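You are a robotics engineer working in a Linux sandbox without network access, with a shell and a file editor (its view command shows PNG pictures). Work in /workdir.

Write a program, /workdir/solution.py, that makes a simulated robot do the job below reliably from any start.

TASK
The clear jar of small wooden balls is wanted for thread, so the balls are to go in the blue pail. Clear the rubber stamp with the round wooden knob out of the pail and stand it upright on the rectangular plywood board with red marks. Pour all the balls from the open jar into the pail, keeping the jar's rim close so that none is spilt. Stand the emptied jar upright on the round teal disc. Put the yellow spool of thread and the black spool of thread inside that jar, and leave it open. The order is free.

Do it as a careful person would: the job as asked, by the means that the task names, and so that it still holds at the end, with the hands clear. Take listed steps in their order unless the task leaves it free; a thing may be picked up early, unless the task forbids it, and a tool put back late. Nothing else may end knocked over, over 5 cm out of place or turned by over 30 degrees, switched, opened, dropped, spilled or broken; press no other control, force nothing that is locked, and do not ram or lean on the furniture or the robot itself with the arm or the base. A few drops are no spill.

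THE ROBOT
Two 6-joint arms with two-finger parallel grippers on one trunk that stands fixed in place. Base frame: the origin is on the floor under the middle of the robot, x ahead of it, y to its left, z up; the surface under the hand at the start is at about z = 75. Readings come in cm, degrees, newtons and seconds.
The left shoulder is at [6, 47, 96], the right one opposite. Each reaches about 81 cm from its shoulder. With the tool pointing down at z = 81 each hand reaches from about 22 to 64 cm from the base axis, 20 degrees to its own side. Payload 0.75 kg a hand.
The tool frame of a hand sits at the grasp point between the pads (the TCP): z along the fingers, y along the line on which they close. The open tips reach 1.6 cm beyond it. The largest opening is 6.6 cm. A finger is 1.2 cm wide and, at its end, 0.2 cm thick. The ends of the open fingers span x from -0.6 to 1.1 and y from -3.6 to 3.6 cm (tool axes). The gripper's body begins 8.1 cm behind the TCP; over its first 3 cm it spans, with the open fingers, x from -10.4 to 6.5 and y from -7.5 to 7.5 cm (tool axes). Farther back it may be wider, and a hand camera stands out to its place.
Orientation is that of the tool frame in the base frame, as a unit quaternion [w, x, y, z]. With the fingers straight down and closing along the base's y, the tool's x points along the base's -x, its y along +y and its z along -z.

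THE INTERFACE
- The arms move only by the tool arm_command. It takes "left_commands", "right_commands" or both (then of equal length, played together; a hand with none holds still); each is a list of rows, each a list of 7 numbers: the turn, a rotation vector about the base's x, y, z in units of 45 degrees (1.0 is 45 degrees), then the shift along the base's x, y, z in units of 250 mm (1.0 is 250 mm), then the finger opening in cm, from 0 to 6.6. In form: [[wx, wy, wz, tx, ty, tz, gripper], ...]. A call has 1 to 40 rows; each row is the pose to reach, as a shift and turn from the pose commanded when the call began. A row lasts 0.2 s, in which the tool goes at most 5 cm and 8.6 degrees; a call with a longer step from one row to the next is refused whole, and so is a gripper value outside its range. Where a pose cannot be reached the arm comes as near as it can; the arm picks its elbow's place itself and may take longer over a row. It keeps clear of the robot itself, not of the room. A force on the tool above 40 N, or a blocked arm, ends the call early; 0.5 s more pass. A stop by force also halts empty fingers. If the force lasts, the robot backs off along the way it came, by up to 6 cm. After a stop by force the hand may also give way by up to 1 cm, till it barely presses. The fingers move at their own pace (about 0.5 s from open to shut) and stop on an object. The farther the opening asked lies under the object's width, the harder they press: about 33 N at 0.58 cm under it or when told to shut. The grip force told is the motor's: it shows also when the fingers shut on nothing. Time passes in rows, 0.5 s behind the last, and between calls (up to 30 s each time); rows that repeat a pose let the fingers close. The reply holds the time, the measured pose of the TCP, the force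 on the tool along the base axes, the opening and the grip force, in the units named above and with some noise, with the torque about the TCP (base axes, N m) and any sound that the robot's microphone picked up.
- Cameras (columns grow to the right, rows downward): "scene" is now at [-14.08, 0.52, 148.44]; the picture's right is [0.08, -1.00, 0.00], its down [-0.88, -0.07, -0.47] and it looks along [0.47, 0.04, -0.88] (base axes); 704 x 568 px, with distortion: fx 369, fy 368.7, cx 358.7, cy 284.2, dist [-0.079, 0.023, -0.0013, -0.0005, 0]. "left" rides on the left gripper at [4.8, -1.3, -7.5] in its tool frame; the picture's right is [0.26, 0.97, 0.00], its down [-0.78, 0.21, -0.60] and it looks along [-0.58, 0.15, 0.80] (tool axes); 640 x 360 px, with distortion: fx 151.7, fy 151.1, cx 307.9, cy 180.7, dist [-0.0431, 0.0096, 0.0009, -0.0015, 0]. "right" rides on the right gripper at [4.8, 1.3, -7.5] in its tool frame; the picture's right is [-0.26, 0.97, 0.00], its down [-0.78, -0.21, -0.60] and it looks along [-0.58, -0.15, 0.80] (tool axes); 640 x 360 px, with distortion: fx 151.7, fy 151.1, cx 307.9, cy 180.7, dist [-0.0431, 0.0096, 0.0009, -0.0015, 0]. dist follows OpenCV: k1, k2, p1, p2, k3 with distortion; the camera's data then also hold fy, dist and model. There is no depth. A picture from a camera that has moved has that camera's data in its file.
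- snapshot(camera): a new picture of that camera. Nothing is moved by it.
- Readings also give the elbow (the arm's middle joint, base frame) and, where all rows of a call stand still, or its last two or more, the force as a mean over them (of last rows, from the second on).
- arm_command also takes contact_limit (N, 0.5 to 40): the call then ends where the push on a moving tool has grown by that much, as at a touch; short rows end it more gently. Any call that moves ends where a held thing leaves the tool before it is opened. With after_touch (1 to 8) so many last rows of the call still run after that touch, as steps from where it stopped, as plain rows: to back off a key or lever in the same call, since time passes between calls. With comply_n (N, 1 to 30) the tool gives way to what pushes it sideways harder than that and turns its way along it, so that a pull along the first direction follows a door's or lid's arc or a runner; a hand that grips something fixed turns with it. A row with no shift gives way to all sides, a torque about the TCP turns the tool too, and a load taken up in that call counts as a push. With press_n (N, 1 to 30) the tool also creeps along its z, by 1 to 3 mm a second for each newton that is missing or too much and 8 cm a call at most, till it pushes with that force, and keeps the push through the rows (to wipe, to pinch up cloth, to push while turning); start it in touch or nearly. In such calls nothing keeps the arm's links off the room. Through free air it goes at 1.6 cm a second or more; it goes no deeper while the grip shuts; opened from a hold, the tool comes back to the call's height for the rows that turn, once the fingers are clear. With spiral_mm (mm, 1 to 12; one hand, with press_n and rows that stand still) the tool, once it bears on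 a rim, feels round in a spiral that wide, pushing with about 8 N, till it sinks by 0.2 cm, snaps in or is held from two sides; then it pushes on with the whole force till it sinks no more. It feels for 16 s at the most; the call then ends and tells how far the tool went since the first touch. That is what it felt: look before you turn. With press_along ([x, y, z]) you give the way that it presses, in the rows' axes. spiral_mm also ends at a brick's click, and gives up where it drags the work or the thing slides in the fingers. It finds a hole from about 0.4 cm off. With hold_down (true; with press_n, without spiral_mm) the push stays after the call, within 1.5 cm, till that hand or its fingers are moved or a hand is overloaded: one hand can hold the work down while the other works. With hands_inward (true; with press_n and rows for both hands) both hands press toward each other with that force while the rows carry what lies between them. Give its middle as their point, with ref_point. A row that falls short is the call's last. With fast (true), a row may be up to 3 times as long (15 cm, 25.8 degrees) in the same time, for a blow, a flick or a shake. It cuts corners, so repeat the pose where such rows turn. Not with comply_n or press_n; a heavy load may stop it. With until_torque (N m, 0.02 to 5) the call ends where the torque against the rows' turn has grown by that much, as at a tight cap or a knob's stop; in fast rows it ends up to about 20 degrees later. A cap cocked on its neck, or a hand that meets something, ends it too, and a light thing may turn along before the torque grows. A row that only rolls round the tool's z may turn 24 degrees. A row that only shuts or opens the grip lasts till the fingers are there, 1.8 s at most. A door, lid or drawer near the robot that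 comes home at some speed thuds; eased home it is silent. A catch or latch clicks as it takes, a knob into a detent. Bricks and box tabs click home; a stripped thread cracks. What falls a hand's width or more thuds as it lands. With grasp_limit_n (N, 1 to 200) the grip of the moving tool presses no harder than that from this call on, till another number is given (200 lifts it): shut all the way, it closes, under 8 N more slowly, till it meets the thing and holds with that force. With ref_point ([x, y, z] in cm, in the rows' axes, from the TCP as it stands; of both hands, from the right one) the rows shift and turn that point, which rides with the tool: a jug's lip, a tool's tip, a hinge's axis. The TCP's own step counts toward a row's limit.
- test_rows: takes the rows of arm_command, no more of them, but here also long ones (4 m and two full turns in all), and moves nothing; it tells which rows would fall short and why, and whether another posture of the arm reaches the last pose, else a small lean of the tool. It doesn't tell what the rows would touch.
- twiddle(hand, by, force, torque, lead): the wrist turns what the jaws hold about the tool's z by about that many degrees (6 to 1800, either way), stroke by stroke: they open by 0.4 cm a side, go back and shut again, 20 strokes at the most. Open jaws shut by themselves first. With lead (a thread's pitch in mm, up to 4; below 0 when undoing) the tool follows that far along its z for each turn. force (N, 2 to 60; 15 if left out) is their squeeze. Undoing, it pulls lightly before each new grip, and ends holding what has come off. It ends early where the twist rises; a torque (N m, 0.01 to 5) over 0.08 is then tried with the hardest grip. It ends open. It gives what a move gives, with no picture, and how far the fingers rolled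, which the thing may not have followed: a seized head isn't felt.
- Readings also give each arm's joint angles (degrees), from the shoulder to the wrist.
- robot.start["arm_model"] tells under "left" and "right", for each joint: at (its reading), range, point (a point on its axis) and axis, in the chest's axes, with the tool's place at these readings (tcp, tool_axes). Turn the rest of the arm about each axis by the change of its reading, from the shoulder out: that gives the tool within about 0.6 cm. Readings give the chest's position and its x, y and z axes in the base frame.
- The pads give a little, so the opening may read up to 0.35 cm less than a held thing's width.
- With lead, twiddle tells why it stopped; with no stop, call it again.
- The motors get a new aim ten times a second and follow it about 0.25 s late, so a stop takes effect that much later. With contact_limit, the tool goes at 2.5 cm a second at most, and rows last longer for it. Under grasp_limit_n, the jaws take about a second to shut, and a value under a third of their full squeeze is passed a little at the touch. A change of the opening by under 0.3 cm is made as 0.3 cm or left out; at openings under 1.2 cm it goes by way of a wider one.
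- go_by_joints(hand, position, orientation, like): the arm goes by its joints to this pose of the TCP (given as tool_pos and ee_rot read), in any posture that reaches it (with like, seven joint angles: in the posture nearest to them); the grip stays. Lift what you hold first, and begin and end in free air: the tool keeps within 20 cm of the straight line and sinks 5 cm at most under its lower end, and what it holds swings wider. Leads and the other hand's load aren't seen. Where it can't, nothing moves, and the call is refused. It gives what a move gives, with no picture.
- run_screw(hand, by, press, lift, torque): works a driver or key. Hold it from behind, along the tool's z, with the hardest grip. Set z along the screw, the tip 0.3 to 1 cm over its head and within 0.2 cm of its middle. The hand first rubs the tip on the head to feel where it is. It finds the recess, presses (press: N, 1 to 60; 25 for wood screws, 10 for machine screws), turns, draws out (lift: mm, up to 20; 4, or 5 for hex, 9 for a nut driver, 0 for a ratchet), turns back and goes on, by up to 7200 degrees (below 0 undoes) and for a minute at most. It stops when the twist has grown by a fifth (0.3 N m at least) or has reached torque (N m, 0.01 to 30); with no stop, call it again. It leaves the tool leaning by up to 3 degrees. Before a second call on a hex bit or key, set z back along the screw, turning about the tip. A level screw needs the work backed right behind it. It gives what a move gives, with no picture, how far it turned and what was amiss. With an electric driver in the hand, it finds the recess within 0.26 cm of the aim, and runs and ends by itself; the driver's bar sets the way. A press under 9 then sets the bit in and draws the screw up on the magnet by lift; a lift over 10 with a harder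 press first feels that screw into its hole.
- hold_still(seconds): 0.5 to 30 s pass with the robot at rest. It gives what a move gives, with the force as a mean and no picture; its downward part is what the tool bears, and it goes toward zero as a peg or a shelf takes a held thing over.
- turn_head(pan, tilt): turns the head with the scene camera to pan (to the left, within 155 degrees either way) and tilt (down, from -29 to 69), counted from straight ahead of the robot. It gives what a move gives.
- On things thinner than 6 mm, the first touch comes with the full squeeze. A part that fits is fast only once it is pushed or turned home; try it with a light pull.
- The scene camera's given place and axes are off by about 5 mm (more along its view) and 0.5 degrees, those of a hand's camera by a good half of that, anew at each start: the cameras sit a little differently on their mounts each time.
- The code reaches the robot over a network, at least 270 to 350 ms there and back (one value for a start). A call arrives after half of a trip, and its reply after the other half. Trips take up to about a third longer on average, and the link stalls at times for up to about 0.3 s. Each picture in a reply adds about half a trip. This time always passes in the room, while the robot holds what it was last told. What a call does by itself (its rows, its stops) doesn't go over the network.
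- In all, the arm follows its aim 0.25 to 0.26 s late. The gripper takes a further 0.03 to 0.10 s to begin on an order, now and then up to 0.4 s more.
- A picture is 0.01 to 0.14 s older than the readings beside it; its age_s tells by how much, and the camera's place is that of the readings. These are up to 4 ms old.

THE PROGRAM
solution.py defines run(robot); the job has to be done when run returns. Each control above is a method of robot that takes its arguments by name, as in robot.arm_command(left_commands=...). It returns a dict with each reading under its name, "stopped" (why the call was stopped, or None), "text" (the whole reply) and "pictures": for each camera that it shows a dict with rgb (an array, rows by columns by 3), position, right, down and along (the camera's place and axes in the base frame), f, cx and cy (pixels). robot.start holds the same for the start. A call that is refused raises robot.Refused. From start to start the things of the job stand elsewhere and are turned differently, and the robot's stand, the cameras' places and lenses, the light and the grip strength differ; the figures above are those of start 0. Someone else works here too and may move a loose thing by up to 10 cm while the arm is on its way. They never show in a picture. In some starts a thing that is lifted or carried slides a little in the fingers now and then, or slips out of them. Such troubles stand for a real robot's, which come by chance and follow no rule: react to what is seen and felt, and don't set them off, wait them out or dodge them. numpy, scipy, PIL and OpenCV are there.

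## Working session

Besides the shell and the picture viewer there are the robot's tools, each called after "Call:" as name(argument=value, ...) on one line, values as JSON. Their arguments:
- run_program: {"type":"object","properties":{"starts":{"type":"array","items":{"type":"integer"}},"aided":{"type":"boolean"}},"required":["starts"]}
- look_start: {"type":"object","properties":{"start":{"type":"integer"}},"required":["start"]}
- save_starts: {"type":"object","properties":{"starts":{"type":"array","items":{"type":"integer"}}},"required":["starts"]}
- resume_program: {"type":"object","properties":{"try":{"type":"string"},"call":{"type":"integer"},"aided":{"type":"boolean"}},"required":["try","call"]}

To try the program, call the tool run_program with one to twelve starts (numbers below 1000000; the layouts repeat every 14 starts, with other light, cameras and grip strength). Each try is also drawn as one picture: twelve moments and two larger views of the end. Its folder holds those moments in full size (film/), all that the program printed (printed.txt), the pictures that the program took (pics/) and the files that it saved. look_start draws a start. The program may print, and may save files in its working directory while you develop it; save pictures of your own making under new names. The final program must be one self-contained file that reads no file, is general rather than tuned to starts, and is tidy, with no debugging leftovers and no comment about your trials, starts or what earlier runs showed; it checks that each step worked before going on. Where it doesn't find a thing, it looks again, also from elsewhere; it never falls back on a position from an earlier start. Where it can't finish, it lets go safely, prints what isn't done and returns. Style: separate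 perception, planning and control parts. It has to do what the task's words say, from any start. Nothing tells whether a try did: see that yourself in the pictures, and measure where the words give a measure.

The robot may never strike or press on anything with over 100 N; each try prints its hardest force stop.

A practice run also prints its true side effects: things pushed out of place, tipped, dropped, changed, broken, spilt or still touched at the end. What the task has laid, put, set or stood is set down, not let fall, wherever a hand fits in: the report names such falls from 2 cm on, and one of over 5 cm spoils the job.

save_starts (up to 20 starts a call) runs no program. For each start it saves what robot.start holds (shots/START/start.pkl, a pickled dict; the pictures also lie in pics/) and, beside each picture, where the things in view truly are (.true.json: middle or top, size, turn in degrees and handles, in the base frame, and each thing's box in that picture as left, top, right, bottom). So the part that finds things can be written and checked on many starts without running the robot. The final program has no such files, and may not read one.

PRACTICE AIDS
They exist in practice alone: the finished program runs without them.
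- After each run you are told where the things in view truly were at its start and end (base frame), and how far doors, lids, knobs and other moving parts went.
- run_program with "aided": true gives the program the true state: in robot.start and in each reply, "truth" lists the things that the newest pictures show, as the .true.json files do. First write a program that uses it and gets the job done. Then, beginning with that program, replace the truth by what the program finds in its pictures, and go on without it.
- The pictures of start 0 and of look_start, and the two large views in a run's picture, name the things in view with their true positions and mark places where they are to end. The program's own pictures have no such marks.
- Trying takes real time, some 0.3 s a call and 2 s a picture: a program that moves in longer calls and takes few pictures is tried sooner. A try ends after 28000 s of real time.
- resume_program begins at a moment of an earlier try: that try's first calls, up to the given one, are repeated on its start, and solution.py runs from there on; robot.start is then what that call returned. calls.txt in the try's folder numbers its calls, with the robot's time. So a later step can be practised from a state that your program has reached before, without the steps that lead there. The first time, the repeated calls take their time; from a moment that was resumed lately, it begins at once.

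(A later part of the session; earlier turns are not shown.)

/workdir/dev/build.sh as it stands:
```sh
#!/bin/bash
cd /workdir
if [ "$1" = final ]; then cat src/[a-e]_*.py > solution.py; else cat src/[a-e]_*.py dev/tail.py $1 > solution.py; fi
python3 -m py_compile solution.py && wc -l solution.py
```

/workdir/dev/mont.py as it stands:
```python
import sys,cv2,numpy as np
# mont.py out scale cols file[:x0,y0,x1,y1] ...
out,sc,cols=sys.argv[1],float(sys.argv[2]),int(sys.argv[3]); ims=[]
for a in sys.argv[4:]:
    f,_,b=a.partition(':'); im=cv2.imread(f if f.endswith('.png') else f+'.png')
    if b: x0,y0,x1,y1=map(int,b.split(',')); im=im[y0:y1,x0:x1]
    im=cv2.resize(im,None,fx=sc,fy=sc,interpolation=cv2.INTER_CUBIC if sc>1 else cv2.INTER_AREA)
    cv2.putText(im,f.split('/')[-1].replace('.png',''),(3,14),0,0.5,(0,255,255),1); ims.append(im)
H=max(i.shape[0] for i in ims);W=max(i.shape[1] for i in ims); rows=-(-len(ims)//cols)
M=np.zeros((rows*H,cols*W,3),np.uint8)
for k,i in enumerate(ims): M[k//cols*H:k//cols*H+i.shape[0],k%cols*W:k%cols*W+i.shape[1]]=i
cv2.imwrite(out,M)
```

Call:
run_program(starts=[58,59,60,61,62,63,64,65,66,67,68,69])

```text
start 58: the program ran to its end; ended at 252 s after 145 calls; force stops 0; side effects: none; picture: runs/021_start58/film.png
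truly, at the start (base frame, cm): price stamp middle [36.5, 9.1, 79.3], turned -74.0 degrees; plywood offcut middle [45.9, 34.3, 75.3], turned 127.0 degrees; craft ball jar middle [48.3, -33.0, 79.0], turned -158.0 degrees; slop pail middle [36.5, 9.1, 83.5], turned -74.0 degrees; teal wooden round middle [33.9, -10.7, 75.2], turned 93.0 degrees; thread spool middle [37.8, -22.3, 77.1], turned 25.0 degrees; thread spool middle [49.8, -24.1, 77.1], turned 44.0 degrees; craft ball jar lid middle [40.0, -33.0, 75.6], turned -90.0 degrees
truly, at the end (base frame, cm): price stamp middle [46.7, 33.8, 79.5], turned -40.0 degrees; plywood offcut middle [46.2, 34.2, 75.3], turned 127.0 degrees; craft ball jar middle [33.1, -11.1, 79.5], turned -101.0 degrees; slop pail middle [36.5, 9.2, 83.5], turned -74.0 degrees; teal wooden round middle [33.9, -10.7, 75.3], turned 93.0 degrees; thread spool middle [33.0, -11.2, 78.0], turned 41.0 degrees; thread spool middle [33.1, -11.1, 82.3], turned 39.0 degrees; craft ball jar lid middle [40.0, -33.0, 75.6], turned -90.0 degrees; fairy light switch middle [57.2, 46.6, 77.0], slid to 0.0 (shut 0.0, open 0.6); battery box lid middle [57.3, 50.5, 76.9], turned to -0.0 degrees (shut 0.0, open 150.0); fairy light battery box middle [57.5, 49.7, 75.9], turned -90.0 degrees
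truly, parts that move: battery box lid turns from 0 (shut) to 150 (open) degrees: -0 at the start, -0 to -0 on the way, -0 at the end; fairy light switch slides from 0 (shut) to 6 (open) mm: 0 at the start, 0 to 0 on the way, 0 at the end; decoupage glue bottle flip lid turns from 0 (shut) to 165 (open) degrees: -0 at the start, -0 to -0 on the way, -0 at the end; brown paint bottle flip lid turns from 0 (shut) to 165 (open) degrees: -0 at the start, -0 to -0 on the way, -0 at the end
The job is done.

start 59: the program ran to its end; ended at 256 s after 140 calls; force stops 0; side effects: none; picture: runs/021_start59/film.png
truly, at the start (base frame, cm): price stamp middle [42.0, 2.0, 79.3], turned -90.0 degrees; plywood offcut middle [37.7, 22.4, 75.3], turned 75.0 degrees; craft ball jar middle [46.7, -28.1, 79.0], turned 77.0 degrees; slop pail middle [42.0, 2.0, 83.5], turned -90.0 degrees; teal wooden round middle [46.0, -16.7, 75.2], turned -176.0 degrees; thread spool middle [29.4, -18.0, 77.1], turned 17.0 degrees; thread spool middle [33.5, -32.8, 77.1], turned 171.0 degrees
truly, at the end (base frame, cm): price stamp middle [37.7, 21.9, 79.5], turned -79.0 degrees; plywood offcut middle [37.7, 22.3, 75.3], turned 75.0 degrees; craft ball jar middle [45.9, -16.1, 79.5], turned 89.0 degrees; slop pail middle [41.9, 2.0, 83.5], turned -90.0 degrees; teal wooden round middle [46.0, -16.7, 75.3], turned -176.0 degrees; thread spool middle [45.8, -16.1, 78.0], turned 7.0 degrees; thread spool middle [45.9, -16.0, 82.3], turned 174.0 degrees; craft ball jar lid middle [40.0, -38.0, 75.6], turned -90.0 degrees; battery box lid middle [57.3, 45.5, 76.9], turned to -0.0 degrees (shut 0.0, open 150.0); fairy light switch middle [57.2, 41.6, 77.0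], slid to 0.0 (shut 0.0, open 0.6)
truly, parts that move: battery box lid turns from 0 (shut) to 150 (open) degrees: -0 at the start, -0 to -0 on the way, -0 at the end; fairy light switch slides from 0 (shut) to 6 (open) mm: 0 at the start, 0 to 0 on the way, 0 at the end; decoupage glue bottle flip lid turns from 0 (shut) to 165 (open) degrees: -0 at the start, -0 to -0 on the way, -0 at the end; brown paint bottle flip lid turns from 0 (shut) to 165 (open) degrees: -0 at the start, -0 to -0 on the way, -0 at the end
The job is done.

start 60: the program ran to its end; ended at 262 s after 145 calls; force stops 0; side effects: none; picture: runs/021_start60/film.png
truly, at the start (base frame, cm): price stamp middle [39.2, 17.2, 79.3], turned -85.0 degrees; plywood offcut middle [35.0, 40.4, 75.3], turned 52.0 degrees; craft ball jar middle [48.4, -17.0, 79.0], turned 175.0 degrees; slop pail middle [39.2, 17.2, 83.5], turned -85.0 degrees; teal wooden round middle [43.2, -6.6, 75.2], turned 88.0 degrees; thread spool middle [30.9, -10.1, 77.1], turned -15.0 degrees; thread spool middle [40.8, -18.5, 77.1], turned 53.0 degrees
truly, at the end (base frame, cm): price stamp middle [34.6, 40.5, 79.5], turned -56.0 degrees; plywood offcut middle [35.1, 40.4, 75.3], turned 52.0 degrees; craft ball jar middle [42.4, -6.1, 79.5], turned -180.0 degrees; slop pail middle [39.2, 17.4, 83.5], turned -85.0 degrees; teal wooden round middle [43.2, -6.6, 75.3], turned 88.0 degrees; thread spool middle [42.7, -6.0, 78.0], turned -22.0 degrees; thread spool middle [43.5, -6.2, 82.3], turned 60.0 degrees; craft ball jar lid middle [40.0, -28.0, 75.6], turned -90.0 degrees; battery box lid middle [57.3, 55.5, 76.9], turned to -0.0 degrees (shut 0.0, open 150.0)
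truly, parts that move: battery box lid turns from 0 (shut) to 150 (open) degrees: -0 at the start, -0 to -0 on the way, -0 at the end; decoupage glue bottle flip lid turns from 0 (shut) to 165 (open) degrees: -0 at the start, -0 to -0 on the way, -0 at the end; brown paint bottle flip lid turns from 0 (shut) to 165 (open) degrees: -0 at the start, -0 to -0 on the way, -0 at the end
The job is done.

start 61: the program ran to its end; ended at 265 s after 152 calls; force stops 0; side effects: none; picture: runs/021_start61/film.png
truly, at the start (base frame, cm): price stamp middle [40.6, 7.9, 79.3], turned 88.0 degrees; plywood offcut middle [46.5, 35.1, 75.3], turned -88.0 degrees; craft ball jar middle [54.6, -21.9, 79.0], turned -44.0 degrees; slop pail middle [40.6, 7.9, 83.5], turned 88.0 degrees; teal wooden round middle [50.9, -10.2, 75.2], turned -27.0 degrees; thread spool middle [39.8, -6.6, 77.1], turned -150.0 degrees; thread spool middle [35.3, -17.9, 77.1], turned 76.0 degrees; craft ball jar lid middle [45.0, -28.0, 75.6], turned -90.0 degrees
truly, at the end (base frame, cm): price stamp middle [46.5, 35.1, 79.5], turned 120.0 degrees; plywood offcut middle [46.5, 35.1, 75.3], turned -88.0 degrees; craft ball jar middle [51.6, -8.8, 79.5], turned 30.0 degrees; slop pail middle [40.5, 8.1, 83.5], turned 89.0 degrees; teal wooden round middle [50.9, -10.2, 75.3], turned -27.0 degrees; thread spool middle [52.4, -8.1, 78.0], turned 161.0 degrees; thread spool middle [51.9, -8.4, 82.3], turned 70.0 degrees; craft ball jar lid middle [45.0, -28.0, 75.6], turned -90.0 degrees
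truly, parts that move: battery box lid turns from 0 (shut) to 150 (open) degrees: -0 at the start, -0 to -0 on the way, -0 at the end; decoupage glue bottle flip lid turns from 0 (shut) to 165 (open) degrees: -0 at the start, -0 to -0 on the way, -0 at the end
The job is done.

start 62: the program ran to its end; ended at 276 s after 153 calls; force stops 0; side effects: none; picture: runs/021_start62/film.png
truly, at the start (base frame, cm): price stamp middle [36.0, 17.5, 79.3], turned -94.0 degrees; plywood offcut middle [35.7, 35.8, 75.3], turned -173.0 degrees; craft ball jar middle [49.1, -22.6, 79.0], turned -131.0 degrees; slop pail middle [36.0, 17.5, 83.5], turned -94.0 degrees; teal wooden round middle [44.4, -10.2, 75.2], turned -164.0 degrees; thread spool middle [30.4, -10.5, 77.1], turned -176.0 degrees; thread spool middle [38.3, -23.2, 77.1], turned -80.0 degrees
truly, at the end (base frame, cm): price stamp middle [35.7, 36.0, 79.5], turned -81.0 degrees; plywood offcut middle [35.6, 36.0, 75.3], turned -174.0 degrees; craft ball jar middle [45.7, -10.4, 79.5], turned -108.0 degrees; slop pail middle [36.0, 17.5, 83.5], turned -94.0 degrees; teal wooden round middle [44.4, -10.2, 75.3], turned -164.0 degrees; thread spool middle [46.4, -11.2, 78.0], turned 172.0 degrees; thread spool middle [45.9, -10.4, 82.3], turned -74.0 degrees; craft ball jar lid middle [40.0, -33.0, 75.6], turned -90.0 degrees; battery box lid middle [57.3, 50.5, 76.9], turned to -0.0 degrees (shut 0.0, open 150.0); fairy light battery box middle [57.5, 49.7, 75.9], turned -90.0 degrees
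truly, parts that move: battery box lid turns from 0 (shut) to 150 (open) degrees: -0 at the start, -0 to -0 on the way, -0 at the end; fairy light switch slides from 0 (shut) to 6 (open) mm: 0 at the start, 0 to 0 on the way, 0 at the end; decoupage glue bottle flip lid turns from 0 (shut) to 165 (open) degrees: -0 at the start, -0 to -0 on the way, -0 at the end; brown paint bottle flip lid turns from 0 (shut) to 165 (open) degrees: -0 at the start, -0 to -0 on the way, -0 at the end
Setback: the yellow spool is no longer where it was.
The job is done.

start 63: the program ran to its end; ended at 250 s after 138 calls; force stops 0; side effects: none; picture: runs/021_start63/film.png
truly, at the start (base frame, cm): price stamp middle [36.5, 12.2, 79.3], turned -106.0 degrees; plywood offcut middle [41.0, 35.1, 75.3], turned 57.0 degrees; craft ball jar middle [50.2, -34.0, 79.0], turned -2.0 degrees; slop pail middle [36.5, 12.2, 83.5], turned -106.0 degrees; teal wooden round middle [40.3, -12.4, 75.2], turned -113.0 degrees; thread spool middle [29.2, -4.3, 77.1], turned -128.0 degrees; thread spool middle [33.7, -23.3, 77.1], turned -141.0 degrees; craft ball jar lid middle [40.0, -33.0, 75.6], turned -90.0 degrees
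truly, at the end (base frame, cm): price stamp middle [40.9, 34.5, 79.5], turned -77.0 degrees; plywood offcut middle [41.0, 35.1, 75.3], turned 57.0 degrees; craft ball jar middle [40.2, -12.5, 79.5], turned 6.0 degrees; slop pail middle [36.4, 12.4, 83.5], turned -106.0 degrees; teal wooden round middle [40.3, -12.4, 75.3], turned -113.0 degrees; thread spool middle [40.4, -12.3, 78.0], turned -94.0 degrees; thread spool middle [40.3, -12.5, 82.3], turned -136.0 degrees; craft ball jar lid middle [40.0, -33.0, 75.6], turned -90.0 degrees; battery box lid middle [57.3, 50.5, 76.9], turned to -0.0 degrees (shut 0.0, open 150.0)
truly, parts that move: battery box lid turns from 0 (shut) to 150 (open) degrees: -0 at the start, -0 to -0 on the way, -0 at the end; decoupage glue bottle flip lid turns from 0 (shut) to 165 (open) degrees: -0 at the start, -0 to -0 on the way, -0 at the end; brown paint bottle flip lid turns from 0 (shut) to 165 (open) degrees: -0 at the start, -0 to -0 on the way, -0 at the end
The job is done.

start 64: the program ran to its end; ended at 518 s after 261 calls; force stops 0; side effects: none; picture: runs/021_start64/film.png
truly, at the start (base frame, cm): price stamp middle [42.0, 7.0, 79.3], turned -90.0 degrees; plywood offcut middle [43.9, 35.1, 75.3], turned 100.0 degrees; craft ball jar middle [49.3, -29.3, 79.0], turned 57.0 degrees; slop pail middle [42.0, 7.0, 83.5], turned -90.0 degrees; teal wooden round middle [46.3, -10.5, 75.2], turned 165.0 degrees; thread spool middle [38.6, -24.5, 77.1], turned 2.0 degrees; thread spool middle [37.5, -7.1, 77.1], turned -54.0 degrees; craft ball jar lid middle [40.0, -33.0, 75.6], turned -90.0 degrees
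truly, at the end (base frame, cm): price stamp middle [43.7, 34.7, 79.5], turned -58.0 degrees; plywood offcut middle [43.9, 35.1, 75.3], turned 100.0 degrees; craft ball jar middle [43.9, -8.4, 79.5], turned 89.0 degrees; slop pail middle [41.9, 7.2, 83.5], turned -90.0 degrees; teal wooden round middle [46.2, -10.5, 75.3], turned 165.0 degrees; thread spool middle [38.6, -24.5, 77.1], turned 2.0 degrees; thread spool middle [37.5, -7.1, 77.1], turned -54.0 degrees; craft ball jar lid middle [40.0, -33.0, 75.6], turned -90.0 degrees; white marker cap middle [58.2, -36.3, 75.8], turned 2.0 degrees; white paint marker middle [58.0, -30.9, 75.7], turned 2.0 degrees; decoupage glue bottle flip lid middle [70.4, -26.0, 84.2], turned to -0.0 degrees (shut 0.0, open 165.0); sunflower jar sign middle [69.6, -49.0, 75.6], turned -90.0 degrees; decoupage glue bottle cap middle [70.5, -26.0, 83.2], turned -82.0 degrees; brown paint bottle flip lid middle [76.2, -25.1, 90.0], turned to -0.0 degrees (shut 0.0, open 165.0); brown paint bottle cap middle [76.3, -25.1, 88.9], turned -90.0 degrees; decoupage glue bottle middle [70.5, -26.0, 79.3], turned -82.0 degrees
truly, parts that move: battery box lid turns from 0 (shut) to 150 (open) degrees: -0 at the start, -0 to -0 on the way, -0 at the end; decoupage glue bottle flip lid turns from 0 (shut) to 165 (open) degrees: -0 at the start, -0 to -0 on the way, -0 at the end; brown paint bottle flip lid turns from 0 (shut) to 165 (open) degrees: -0 at the start, -0 to -0 on the way, -0 at the end
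Setback: the fingers did not take the jar.
Setback: the fingers did not take the jar.
Setback: the jar is no longer where it was.
Setback: the jar is no longer where it was.
Setback: the jar is no longer where it was.
Setback: the jar is no longer where it was.
Setback: the fingers did not take the jar.
Setback: the jar is no longer where it was.
Setback: the jar is no longer where it was.
Setback: the jar is no longer where it was.
Not done: standing the jar on the disc; putting the yellow spool in the jar; putting the black spool in the jar.

start 65: the program ran to its end; ended at 270 s after 154 calls; force stops 0; side effects: none; picture: runs/021_start65/film.png
truly, at the start (base frame, cm): price stamp middle [47.0, 7.0, 79.3], turned -90.0 degrees; plywood offcut middle [45.6, 31.6, 75.3], turned 59.0 degrees; craft ball jar middle [52.6, -23.4, 79.0], turned -174.0 degrees; slop pail middle [47.0, 7.0, 83.5], turned -90.0 degrees; teal wooden round middle [49.8, -12.1, 75.2], turned -95.0 degrees; thread spool middle [37.1, -21.9, 77.1], turned 11.0 degrees; thread spool middle [39.5, -12.2, 77.1], turned -77.0 degrees
truly, at the end (base frame, cm): price stamp middle [45.2, 31.6, 79.5], turned -67.0 degrees; plywood offcut middle [45.4, 31.7, 75.3], turned 59.0 degrees; craft ball jar middle [49.8, -12.0, 79.5], turned -163.0 degrees; slop pail middle [47.0, 7.1, 83.5], turned -90.0 degrees; teal wooden round middle [49.8, -12.1, 75.3], turned -95.0 degrees; thread spool middle [50.1, -11.7, 78.0], turned 11.0 degrees; thread spool middle [50.1, -11.9, 82.3], turned -62.0 degrees; craft ball jar lid middle [45.0, -33.0, 75.6], turned -90.0 degrees
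truly, parts that move: battery box lid turns from 0 (shut) to 150 (open) degrees: -0 at the start, -0 to -0 on the way, -0 at the end; decoupage glue bottle flip lid turns from 0 (shut) to 165 (open) degrees: -0 at the start, -0 to -0 on the way, -0 at the end; brown paint bottle flip lid turns from 0 (shut) to 165 (open) degrees: -0 at the start, -0 to -0 on the way, -0 at the end
Setback: the black spool is no longer where it was.
The job is done.

start 66: the program ran to its end; ended at 271 s after 155 calls; force stops 0; side effects: none; picture: runs/021_start66/film.png
truly, at the start (base frame, cm): price stamp middle [42.0, 12.0, 79.3], turned -90.0 degrees; plywood offcut middle [40.0, 39.3, 75.3], turned 14.0 degrees; craft ball jar middle [49.3, -32.7, 79.0], turned -20.0 degrees; slop pail middle [42.0, 12.0, 83.5], turned -90.0 degrees; teal wooden round middle [45.4, -5.3, 75.2], turned -84.0 degrees; thread spool middle [36.0, -4.7, 77.1], turned 161.0 degrees; thread spool middle [32.6, -16.2, 77.1], turned 131.0 degrees
truly, at the end (base frame, cm): price stamp middle [39.7, 38.6, 79.5], turned -58.0 degrees; plywood offcut middle [39.9, 39.3, 75.3], turned 14.0 degrees; craft ball jar middle [45.3, -5.4, 79.5], turned 39.0 degrees; slop pail middle [41.9, 12.1, 83.5], turned -90.0 degrees; teal wooden round middle [45.4, -5.3, 75.3], turned -84.0 degrees; thread spool middle [45.2, -5.2, 78.0], turned -167.0 degrees; thread spool middle [45.4, -5.4, 82.3], turned 128.0 degrees; craft ball jar lid middle [40.0, -28.0, 75.6], turned -90.0 degrees; battery box lid middle [57.3, 55.5, 76.9], turned to -0.0 degrees (shut 0.0, open 150.0)
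truly, parts that move: battery box lid turns from 0 (shut) to 150 (open) degrees: -0 at the start, -0 to -0 on the way, -0 at the end; decoupage glue bottle flip lid turns from 0 (shut) to 165 (open) degrees: -0 at the start, -0 to -0 on the way, -0 at the end; brown paint bottle flip lid turns from 0 (shut) to 165 (open) degrees: -0 at the start, -0 to -0 on the way, -0 at the end
The job is done.

start 67: the program ran to its end; ended at 272 s after 153 calls; force stops 0; side effects: none; picture: runs/021_start67/film.png
truly, at the start (base frame, cm): price stamp middle [47.0, 12.0, 79.3], turned -90.0 degrees; plywood offcut middle [51.1, 41.6, 75.3], turned 86.0 degrees; craft ball jar middle [50.9, -19.8, 79.0], turned 106.0 degrees; slop pail middle [47.0, 12.0, 83.5], turned -90.0 degrees; teal wooden round middle [47.8, -4.8, 75.2], turned 173.0 degrees; thread spool middle [35.2, -10.0, 77.1], turned 11.0 degrees; thread spool middle [44.0, -17.7, 77.1], turned -132.0 degrees
truly, at the end (base frame, cm): price stamp middle [50.8, 41.3, 79.5], turned -107.0 degrees; plywood offcut middle [51.1, 41.6, 75.3], turned 86.0 degrees; craft ball jar middle [48.0, -5.2, 79.5], turned 115.0 degrees; slop pail middle [46.9, 12.1, 83.5], turned -90.0 degrees; teal wooden round middle [47.8, -4.8, 75.3], turned 173.0 degrees; thread spool middle [48.2, -4.8, 78.0], turned 2.0 degrees; thread spool middle [48.4, -5.1, 82.3], turned -127.0 degrees; craft ball jar lid middle [45.0, -28.0, 75.6], turned -90.0 degrees
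truly, parts that move: battery box lid turns from 0 (shut) to 150 (open) degrees: -0 at the start, -0 to -0 on the way, -0 at the end; fairy light switch slides from 0 (shut) to 6 (open) mm: 0 at the start, 0 to 0 on the way, 0 at the end; decoupage glue bottle flip lid turns from 0 (shut) to 165 (open) degrees: -0 at the start, -0 to -0 on the way, -0 at the end; brown paint bottle flip lid turns from 0 (shut) to 165 (open) degrees: -0 at the start, -0 to -0 on the way, -0 at the end
The job is done.

start 68: the program ran to its end; ended at 250 s after 143 calls; force stops 0; side effects: none; picture: runs/021_start68/film.png
truly, at the start (base frame, cm): price stamp middle [39.7, 5.1, 79.3], turned 38.0 degrees; plywood offcut middle [34.9, 28.7, 75.3], turned -35.0 degrees; craft ball jar middle [49.2, -35.2, 79.0], turned -94.0 degrees; slop pail middle [39.7, 5.1, 83.5], turned 38.0 degrees; teal wooden round middle [47.6, -19.0, 75.2], turned -91.0 degrees; thread spool middle [38.8, -12.9, 77.1], turned 142.0 degrees; thread spool middle [34.6, -25.1, 77.1], turned -60.0 degrees; craft ball jar lid middle [40.0, -38.0, 75.6], turned -90.0 degrees
truly, at the end (base frame, cm): price stamp middle [34.7, 28.4, 79.5], turned 56.0 degrees; plywood offcut middle [34.9, 28.7, 75.3], turned -35.0 degrees; craft ball jar middle [47.3, -19.2, 79.5], turned -44.0 degrees; slop pail middle [39.6, 5.0, 83.5], turned 38.0 degrees; teal wooden round middle [47.6, -19.0, 75.3], turned -91.0 degrees; thread spool middle [47.5, -18.9, 78.0], turned 150.0 degrees; thread spool middle [47.3, -19.2, 82.3], turned -63.0 degrees; craft ball jar lid middle [40.0, -38.0, 75.6], turned -90.0 degrees; battery box lid middle [57.3, 45.5, 76.9], turned to -0.0 degrees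 (shut 0.0, open 150.0)
truly, parts that move: battery box lid turns from 0 (shut) to 150 (open) degrees: -0 at the start, -0 to -0 on the way, -0 at the end; decoupage glue bottle flip lid turns from 0 (shut) to 165 (open) degrees: -0 at the start, -0 to -0 on the way, -0 at the end; brown paint bottle flip lid turns from 0 (shut) to 165 (open) degrees: -0 at the start, -0 to -0 on the way, -0 at the end
The job is done.

start 69: the program ran to its end; ended at 243 s after 139 calls; force stops 0; side effects: none; picture: runs/021_start69/film.png
truly, at the start (base frame, cm): price stamp middle [32.6, 2.5, 79.3], turned 99.0 degrees; plywood offcut middle [40.6, 24.0, 75.3], turned 55.0 degrees; craft ball jar middle [45.4, -39.3, 79.0], turned -83.0 degrees; slop pail middle [32.6, 2.5, 83.5], turned 99.0 degrees; teal wooden round middle [42.2, -22.9, 75.2], turned 24.0 degrees; thread spool middle [29.4, -17.2, 77.1], turned 34.0 degrees; thread spool middle [28.8, -31.9, 77.1], turned 11.0 degrees; craft ball jar lid middle [35.0, -38.0, 75.6], turned -90.0 degrees
truly, at the end (base frame, cm): price stamp middle [40.4, 24.0, 79.5], turned 122.0 degrees; plywood offcut middle [40.5, 24.1, 75.3], turned 55.0 degrees; craft ball jar middle [42.6, -22.7, 79.5], turned -77.0 degrees; slop pail middle [32.3, 2.7, 83.5], turned 99.0 degrees; teal wooden round middle [42.2, -22.9, 75.3], turned 24.0 degrees; thread spool middle [42.7, -22.7, 78.0], turned 34.0 degrees; thread spool middle [42.6, -22.5, 82.3], turned 13.0 degrees; craft ball jar lid middle [35.0, -38.0, 75.6], turned -90.0 degrees; battery box lid middle [52.3, 45.5, 76.9], turned to -0.0 degrees (shut 0.0, open 150.0); fairy light switch middle [52.2, 41.6, 77.0], slid to 0.0 (shut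 0.0, open 0.6); fairy light battery box middle [52.5, 44.7, 75.9], turned -90.0 degrees; white marker cap middle [53.2, -41.3, 75.8], turned 2.0 degrees
truly, parts that move: fairy light switch slides from 0 (shut) to 6 (open) mm: 0 at the start, 0 to 0 on the way, 0 at the end; battery box lid turns from 0 (shut) to 150 (open) degrees: -0 at the start, -0 to -0 on the way, -0 at the end; decoupage glue bottle flip lid turns from 0 (shut) to 165 (open) degrees: -0 at the start, -0 to -0 on the way, -0 at the end; brown paint bottle flip lid turns from 0 (shut) to 165 (open) degrees: -0 at the start, -0 to -0 on the way, -0 at the end
The job is done.
```

View /workdir/runs/021_start64/film.png

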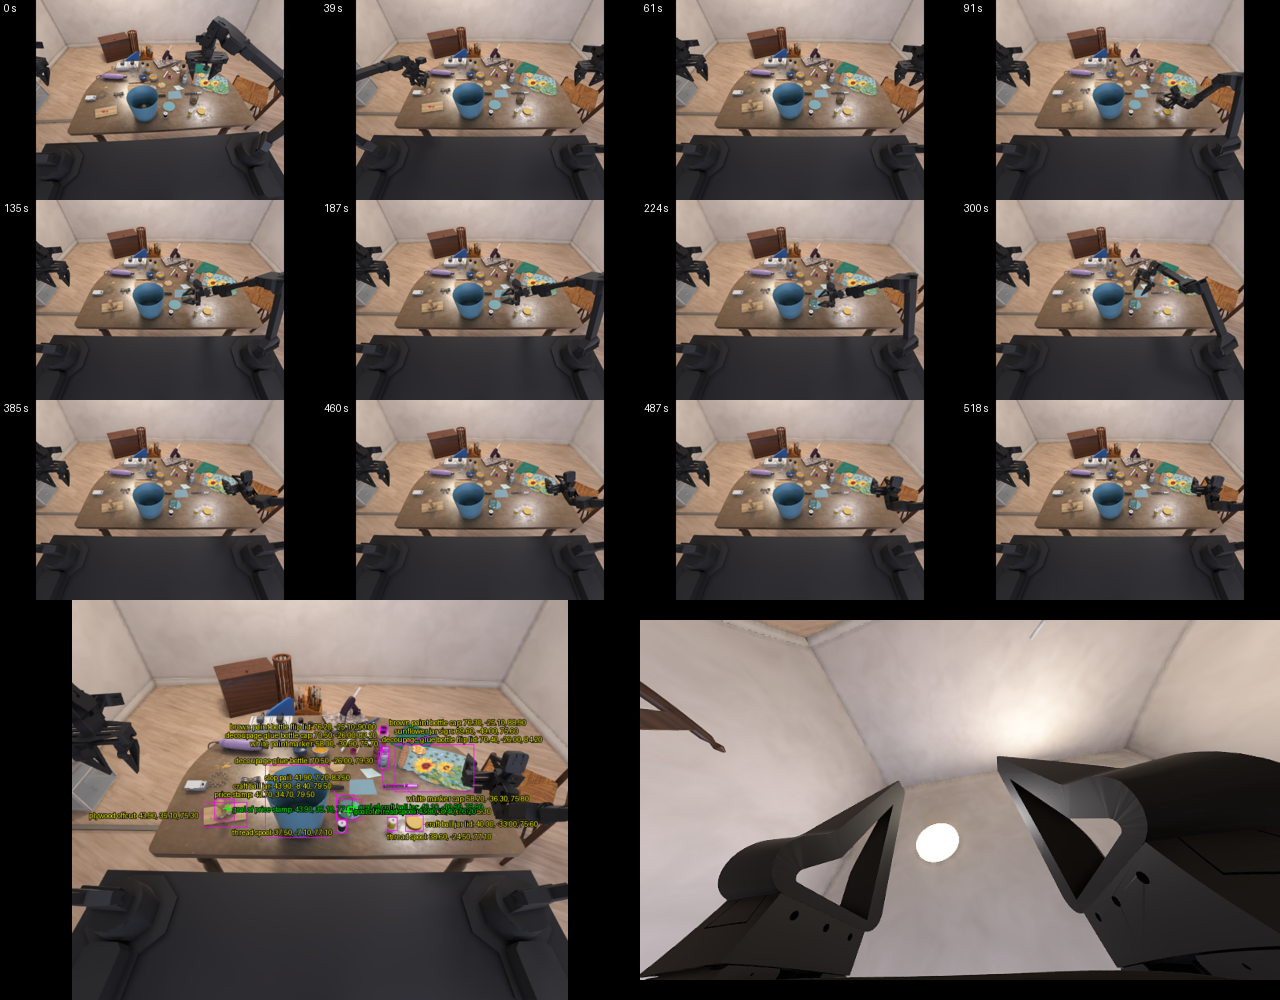

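```bash
cd /workdir && ls runs/021_start64 runs/021_start64/pics | head -120 | tr '\n' ' '; echo; sed -n 1,140p runs/021_start64/calls.txt | cut -c1-150
```

```text
runs/021_start64: calls.txt film film.png pics printed.txt solution.py  runs/021_start64/pics: 000_left.json 000_left.png 000_right.json 000_right.png 000_scene.json 000_scene.png 003_scene.json 003_scene.png 006_left.json 006_left.png 010_left.json 010_left.png 013_left.json 013_left.png 020_left.json 020_left.png 021_scene.json 021_scene.png 040_scene.json 040_scene.png 042_left.json 042_left.png 046_scene.json 046_scene.png 050_right.json 050_right.png 054_right.json 054_right.png 056_right.json 056_right.png 071_right.json 071_right.png 077_right.json 077_right.png 083_right.json 083_right.png 084_scene.json 084_scene.png 102_scene.json 102_scene.png 104_right.json 104_right.png 108_right.json 108_right.png 110_right.json 110_right.png 122_right.json 122_right.png 123_scene.json 123_scene.png 143_scene.json 143_scene.png 145_right.json 145_right.png 148_right.json 148_right.png 155_right.json 155_right.png 164_scene.json 164_scene.png 167_right.json 167_right.png 170_right.json 170_right.png 177_right.json 177_right.png 192_scene.json 192_scene.png 195_right.json 195_right.png 197_right.json 197_right.png 202_scene.json 202_scene.png 205_right.json 205_right.png 207_right.json 207_right.png 212_scene.json 212_scene.png 215_right.json 215_right.png 217_right.json 217_right.png 222_scene.json 222_scene.png 225_right.json 225_right.png 227_right.json 227_right.png 232_scene.json 232_scene.png 235_right.json 235_right.png 240_right.json 240_right.png 243_right.json 243_right.png 261_scene.json 261_scene.png 264_right.json 264_right.png 269_right.json 269_right.png 274_scene.json 274_scene.png 277_right.json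 277_right.png 279_right.json 279_right.png 284_scene.json 
1 1.3 s turn_head
2 4.4 s arm_command
3 4.8 s snapshot
4 11.4 s arm_command
5 11.8 s snapshot
6 22.4 s arm_command
7 23.5 s arm_command
8 24.0 s snapshot
9 26.1 s arm_command
10 27.2 s arm_command
11 27.7 s snapshot
12 29.3 s arm_command
13 31.2 s arm_command
14 32.9 s arm_command
15 37.2 s arm_command
16 37.7 s snapshot
17 39.0 s snapshot
18 41.5 s arm_command
19 42.8 s arm_command
20 43.9 s arm_command
21 45.0 s arm_command
22 46.0 s arm_command
23 47.2 s arm_command
24 48.4 s arm_command
25 49.4 s arm_command
26 50.5 s arm_command
27 51.6 s arm_command
28 52.7 s arm_command
29 53.8 s arm_command
30 55.3 s arm_command
31 57.0 s arm_command
32 60.5 s arm_command
33 60.9 s snapshot
34 65.7 s arm_command
35 66.0 s snapshot
36 71.7 s arm_command
37 72.3 s snapshot
38 78.1 s go_by_joints
39 81.9 s arm_command
40 82.3 s snapshot
41 84.6 s arm_command
42 85.7 s arm_command
43 86.2 s snapshot
44 87.7 s arm_command
45 88.0 s snapshot
46 89.3 s arm_command
47 90.5 s arm_command
48 91.7 s arm_command
49 92.8 s arm_command
50 94.1 s arm_command
51 95.4 s arm_command
52 96.6 s arm_command
53 98.5 s arm_command
54 100.0 s arm_command
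55 104.8 s arm_command
56 109.5 s arm_command
57 109.9 s snapshot
58 112.3 s arm_command
59 117.3 s arm_command
60 119.5 s arm_command
61 119.9 s snapshot
62 122.8 s arm_command
63 128.1 s arm_command
64 129.6 s arm_command
65 133.6 s arm_command
66 133.9 s snapshot
67 134.9 s snapshot
68 136.7 s arm_command
69 137.8 s arm_command
70 139.1 s arm_command
71 140.1 s arm_command
72 141.2 s arm_command
73 142.3 s arm_command
74 143.4 s arm_command
75 144.5 s arm_command
76 145.6 s arm_command
77 146.8 s arm_command
78 147.8 s arm_command
79 149.0 s arm_command
80 151.3 s arm_command
81 153.0 s arm_command
82 158.3 s arm_command
83 158.6 s snapshot
84 166.0 s arm_command
85 166.4 s snapshot
86 168.6 s arm_command
87 169.7 s arm_command
88 170.3 s snapshot
89 171.8 s arm_command
90 172.1 s snapshot
91 173.4 s arm_command
92 174.5 s arm_command
93 175.6 s arm_command
94 176.7 s arm_command
95 177.8 s arm_command
96 179.1 s arm_command
97 180.2 s arm_command
98 182.1 s arm_command
99 183.6 s arm_command
100 185.5 s arm_command
101 185.9 s snapshot
102 186.9 s snapshot
103 188.7 s arm_command
104 190.0 s arm_command
105 191.1 s arm_command
106 192.2 s arm_command
107 193.2 s arm_command
108 194.3 s arm_command
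109 195.4 s arm_command
110 196.5 s arm_command
111 197.6 s arm_command
112 198.7 s arm_command
113 199.8 s arm_command
114 200.9 s arm_command
115 201.9 s arm_command
116 203.0 s arm_command
117 205.2 s arm_command
118 206.9 s arm_command
119 212.2 s arm_command
120 212.6 s snapshot
121 219.9 s arm_command
122 220.3 s snapshot
123 222.4 s arm_command
124 223.5 s arm_command
125 223.9 s snapshot
126 225.5 s arm_command
127 226.6 s arm_command
128 227.8 s arm_command
129 229.0 s arm_command
130 230.1 s arm_command
131 230.6 s snapshot
132 231.9 s arm_command
133 233.0 s arm_command
134 234.3 s arm_command
135 235.8 s arm_command
136 237.7 s arm_command
137 239.4 s arm_command
138 244.7 s arm_command
139 245.1 s snapshot
140 252.3 s arm_command
```

```bash
cd /workdir && p=runs/021_start64/pics; python3 dev/mont.py /tmp/m.png 1.0 3 $p/050_right.png $p/054_right.png $p/056_right.png $p/071_right.png $p/077_right.png $p/083_right.png $p/104_right.png $p/110_right.png $p/122_right.png $p/145_right.png $p/148_right.png $p/155_right.png; dev/build.sh
```

```text
1776 solution.py
```

View /tmp/m.png

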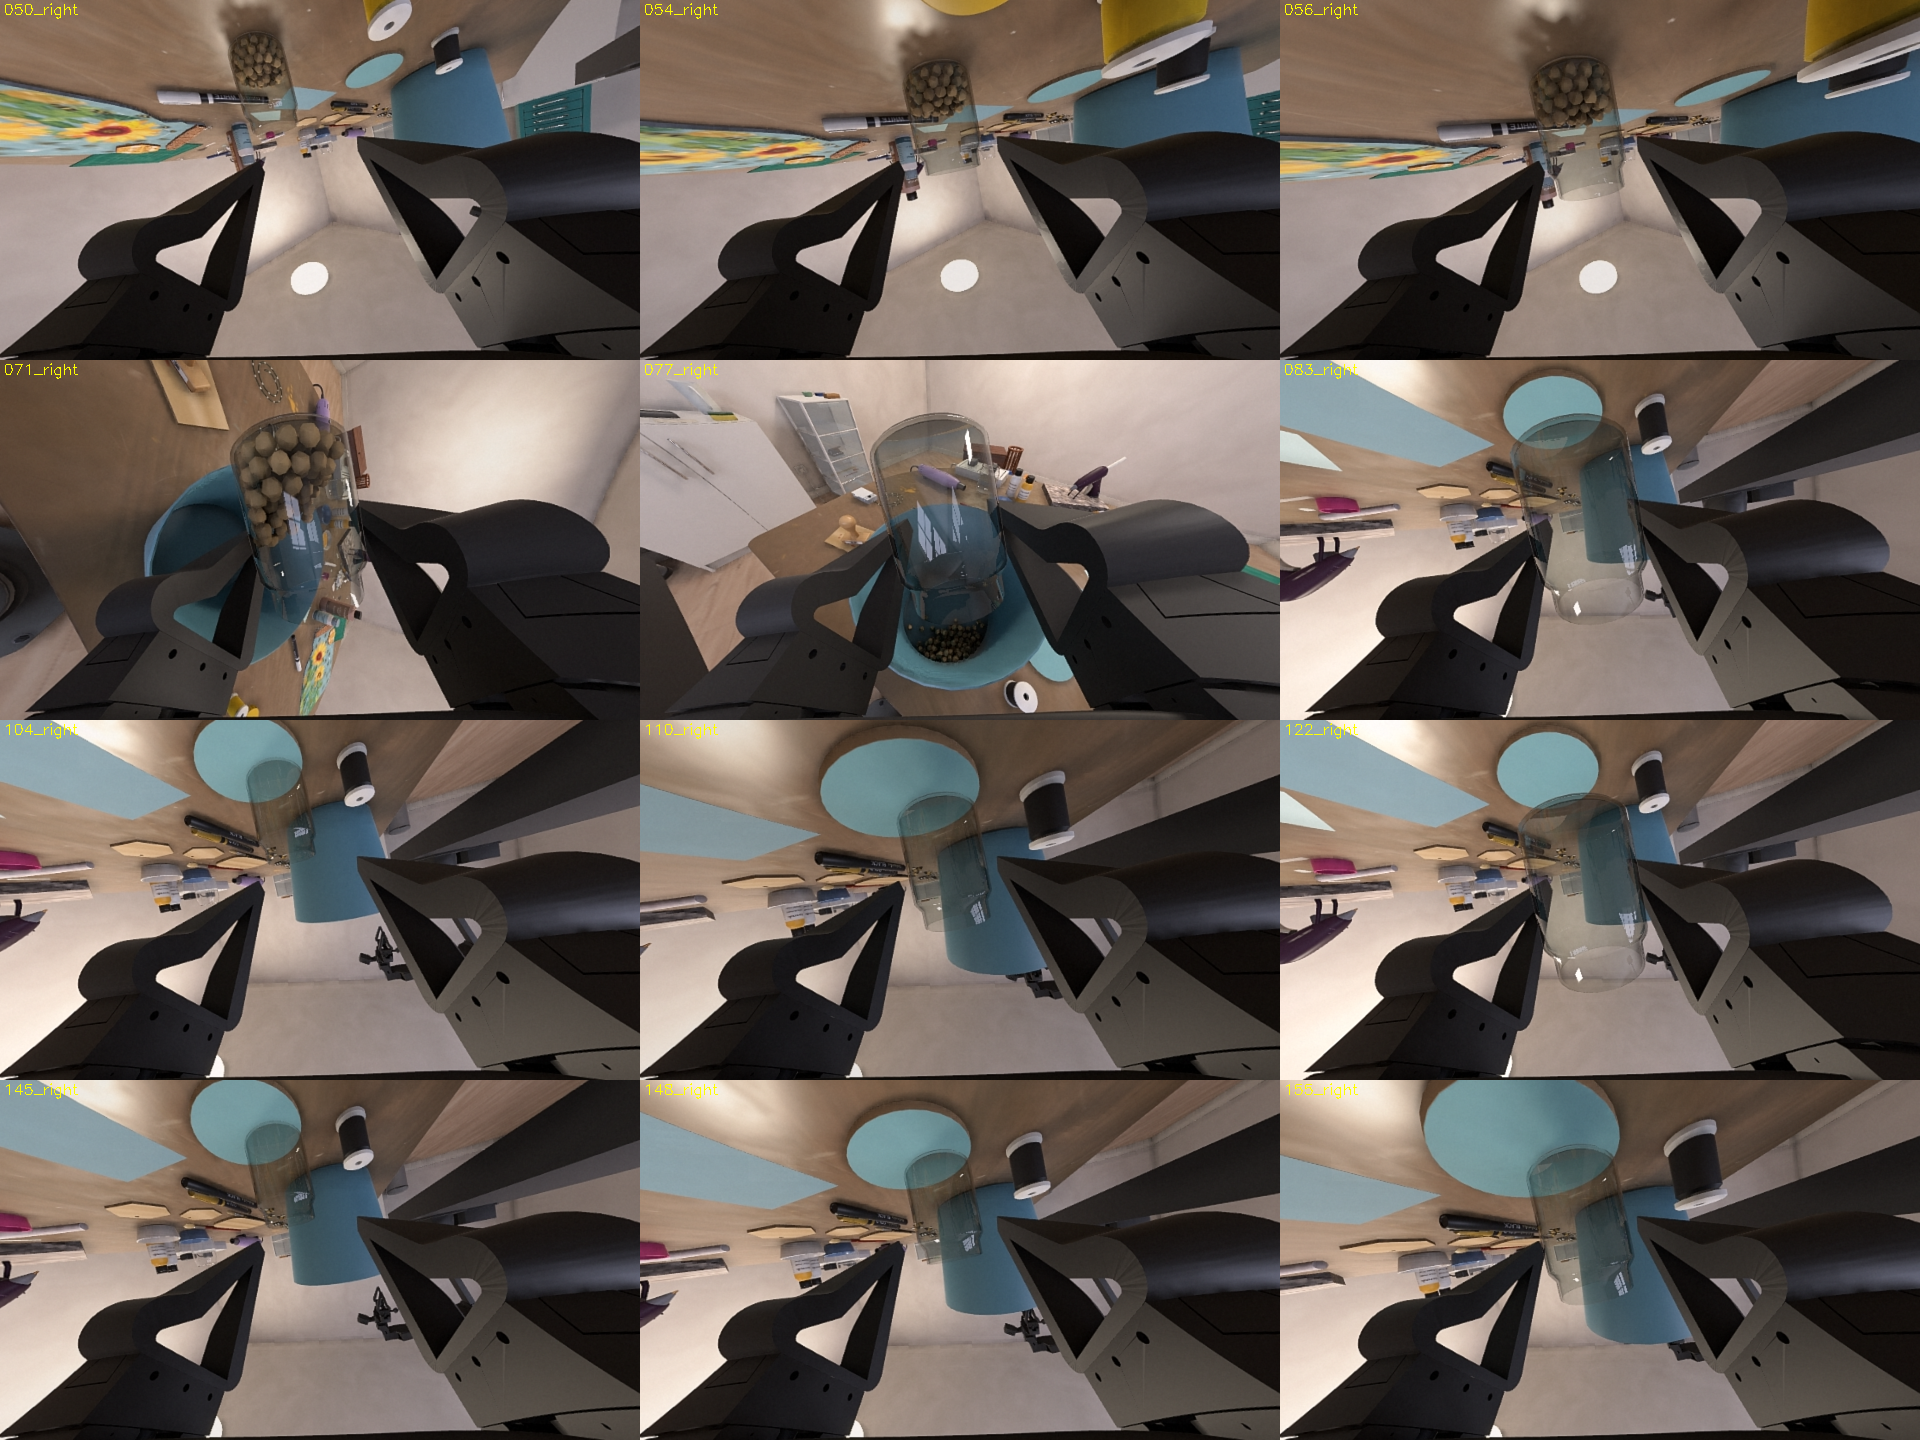

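Call:
run_program(starts=[64,61,62], aided=true)

```text
start 64: the program ran to its end; ended at 327 s after 184 calls; force stops 0; side effects: none; picture: runs/022_start64/film.png
truly, at the start (base frame, cm): price stamp middle [42.0, 7.0, 79.3], turned -90.0 degrees; plywood offcut middle [43.9, 35.1, 75.3], turned 100.0 degrees; craft ball jar middle [49.3, -29.3, 79.0], turned 57.0 degrees; slop pail middle [42.0, 7.0, 83.5], turned -90.0 degrees; teal wooden round middle [46.3, -10.5, 75.2], turned 165.0 degrees; thread spool middle [38.6, -24.5, 77.1], turned 2.0 degrees; thread spool middle [37.5, -7.1, 77.1], turned -54.0 degrees; craft ball jar lid middle [40.0, -33.0, 75.6], turned -90.0 degrees
truly, at the end (base frame, cm): price stamp middle [43.6, 34.5, 79.5], turned -58.0 degrees; plywood offcut middle [43.8, 35.1, 75.3], turned 101.0 degrees; craft ball jar middle [46.1, -10.0, 79.5], turned 77.0 degrees; slop pail middle [42.0, 7.2, 83.5], turned -90.0 degrees; teal wooden round middle [46.3, -10.5, 75.3], turned 165.0 degrees; thread spool middle [46.6, -10.0, 78.0], turned -6.0 degrees; thread spool middle [46.1, -9.8, 82.3], turned -19.0 degrees; craft ball jar lid middle [40.0, -33.0, 75.6], turned -90.0 degrees; battery box lid middle [57.3, 50.5, 76.9], turned to -0.0 degrees (shut 0.0, open 150.0); fairy light battery box middle [57.5, 49.7, 75.9], turned -90.0 degrees
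truly, parts that move: battery box lid turns from 0 (shut) to 150 (open) degrees: -0 at the start, -0 to -0 on the way, -0 at the end; decoupage glue bottle flip lid turns from 0 (shut) to 165 (open) degrees: -0 at the start, -0 to -0 on the way, -0 at the end; brown paint bottle flip lid turns from 0 (shut) to 165 (open) degrees: -0 at the start, -0 to -0 on the way, -0 at the end
The job is done.
calls 184 real 642 s cpu 33 s

start 61: the program ran to its end; ended at 324 s after 190 calls; force stops 0; side effects: none; picture: runs/022_start61/film.png
truly, at the start (base frame, cm): price stamp middle [40.6, 7.9, 79.3], turned 88.0 degrees; plywood offcut middle [46.5, 35.1, 75.3], turned -88.0 degrees; craft ball jar middle [54.6, -21.9, 79.0], turned -44.0 degrees; slop pail middle [40.6, 7.9, 83.5], turned 88.0 degrees; teal wooden round middle [50.9, -10.2, 75.2], turned -27.0 degrees; thread spool middle [39.8, -6.6, 77.1], turned -150.0 degrees; thread spool middle [35.3, -17.9, 77.1], turned 76.0 degrees; craft ball jar lid middle [45.0, -28.0, 75.6], turned -90.0 degrees
truly, at the end (base frame, cm): price stamp middle [46.4, 35.0, 79.5], turned 120.0 degrees; plywood offcut middle [46.5, 35.1, 75.3], turned -88.0 degrees; craft ball jar middle [50.2, -10.4, 79.5], turned -25.0 degrees; slop pail middle [40.5, 8.1, 83.5], turned 89.0 degrees; teal wooden round middle [50.9, -10.2, 75.3], turned -27.0 degrees; thread spool middle [50.2, -10.3, 78.0], turned 103.0 degrees; thread spool middle [50.4, -10.2, 82.3], turned 70.0 degrees; craft ball jar lid middle [45.0, -28.0, 75.6], turned -90.0 degrees
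truly, parts that move: battery box lid turns from 0 (shut) to 150 (open) degrees: -0 at the start, -0 to -0 on the way, -0 at the end; decoupage glue bottle flip lid turns from 0 (shut) to 165 (open) degrees: -0 at the start, -0 to -0 on the way, -0 at the end
The job is done.
calls 190 real 616 s cpu 31 s

start 62: the program ran to its end; ended at 1440 s after 1243 calls; force stops 0; side effects: stamp is still touched; picture: runs/022_start62/film.png
truly, at the start (base frame, cm): price stamp middle [36.0, 17.5, 79.3], turned -94.0 degrees; plywood offcut middle [35.7, 35.8, 75.3], turned -173.0 degrees; craft ball jar middle [49.1, -22.6, 79.0], turned -131.0 degrees; slop pail middle [36.0, 17.5, 83.5], turned -94.0 degrees; teal wooden round middle [44.4, -10.2, 75.2], turned -164.0 degrees; thread spool middle [30.4, -10.5, 77.1], turned -176.0 degrees; thread spool middle [38.3, -23.2, 77.1], turned -80.0 degrees
truly, at the end (base frame, cm): price stamp middle [36.4, 17.3, 79.9], turned -98.0 degrees; plywood offcut middle [35.5, 35.8, 75.3], turned -174.0 degrees; craft ball jar middle [49.1, -22.6, 79.0], turned -131.0 degrees; slop pail middle [35.9, 17.4, 83.5], turned -93.0 degrees; teal wooden round middle [44.4, -10.2, 75.2], turned -164.0 degrees; thread spool middle [30.4, -10.5, 77.1], turned -176.0 degrees; thread spool middle [38.3, -23.2, 77.1], turned -80.0 degrees; round paint brush middle [62.1, 12.5, 75.4], turned 1.0 degrees; black paint marker middle [56.5, -1.4, 75.7], turned 3.0 degrees; wired gingham bow middle [59.3, 28.3, 75.6], turned -85.0 degrees; gold paint marker middle [58.9, 0.6, 75.7], turned -3.0 degrees; wooden plaque middle [67.5, 15.0, 75.3], turned -86.0 degrees; gold marker cap middle [58.6, -4.8, 75.8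], turned -3.0 degrees; black marker cap middle [56.8, -6.8, 75.8], turned 3.0 degrees; bare hexagon tag middle [66.5, 1.5, 75.2], turned -110.0 degrees; fairy light string middle [61.5, 42.2, 75.2]
truly, parts that move: battery box lid turns from 0 (shut) to 150 (open) degrees: -0 at the start, -0 to -0 on the way, -0 at the end; fairy light switch slides from 0 (shut) to 6 (open) mm: 0 at the start, 0 to 0 on the way, 0 at the end
Setback: the stamp has slid in the fingers.
Setback: the stamp finds nothing to stand on.
Setback: the stamp finds nothing to stand on.
Setback: the stamp finds nothing to stand on.
Setback: the stamp finds nothing to stand on.
Setback: the stamp finds nothing to stand on.
Setback: the stamp finds nothing to stand on.
Setback: the stamp finds nothing to stand on.
Setback: the stamp finds nothing to stand on.
Setback: the stamp finds nothing to stand on.
Setback: the stamp finds nothing to stand on.
Setback: the stamp finds nothing to stand on.
Setback: the stamp finds nothing to stand on.
Setback: the stamp finds nothing to stand on.
Setback: the stamp finds nothing to stand on.
Setback: the stamp finds nothing to stand on.
Setback: the stamp finds nothing to stand on.
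Setback: the stamp finds nothing to stand on.
Setback: the stamp finds nothing to stand on.
Setback: the stamp finds nothing to stand on.
Setback: the stamp finds nothing to stand on.
Setback: the stamp finds nothing to stand on.
Setback: the stamp finds nothing to stand on.
Setback: the stamp finds nothing to stand on.
Setback: the stamp finds nothing to stand on.
Setback: the stamp finds nothing to stand on.
Setback: the stamp finds nothing to stand on.
Setback: the stamp finds nothing to stand on.
Setback: the stamp finds nothing to stand on.
Setback: the stamp finds nothing to stand on.
Setback: the stamp finds nothing to stand on.
Setback: the stamp finds nothing to stand on.
Setback: the stamp finds nothing to stand on.
Setback: the stamp finds nothing to stand on.
Setback: the stamp finds nothing to stand on.
Setback: the stamp finds nothing to stand on.
Setback: the stamp finds nothing to stand on.
Setback: the stamp finds nothing to stand on.
Setback: the stamp finds nothing to stand on.
Not done: standing the stamp on the board; pouring the balls into the pail; standing the jar on the disc; putting the yellow spool in the jar; putting the black spool in the jar.
calls 1243 real 2836 s cpu 38 s
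```

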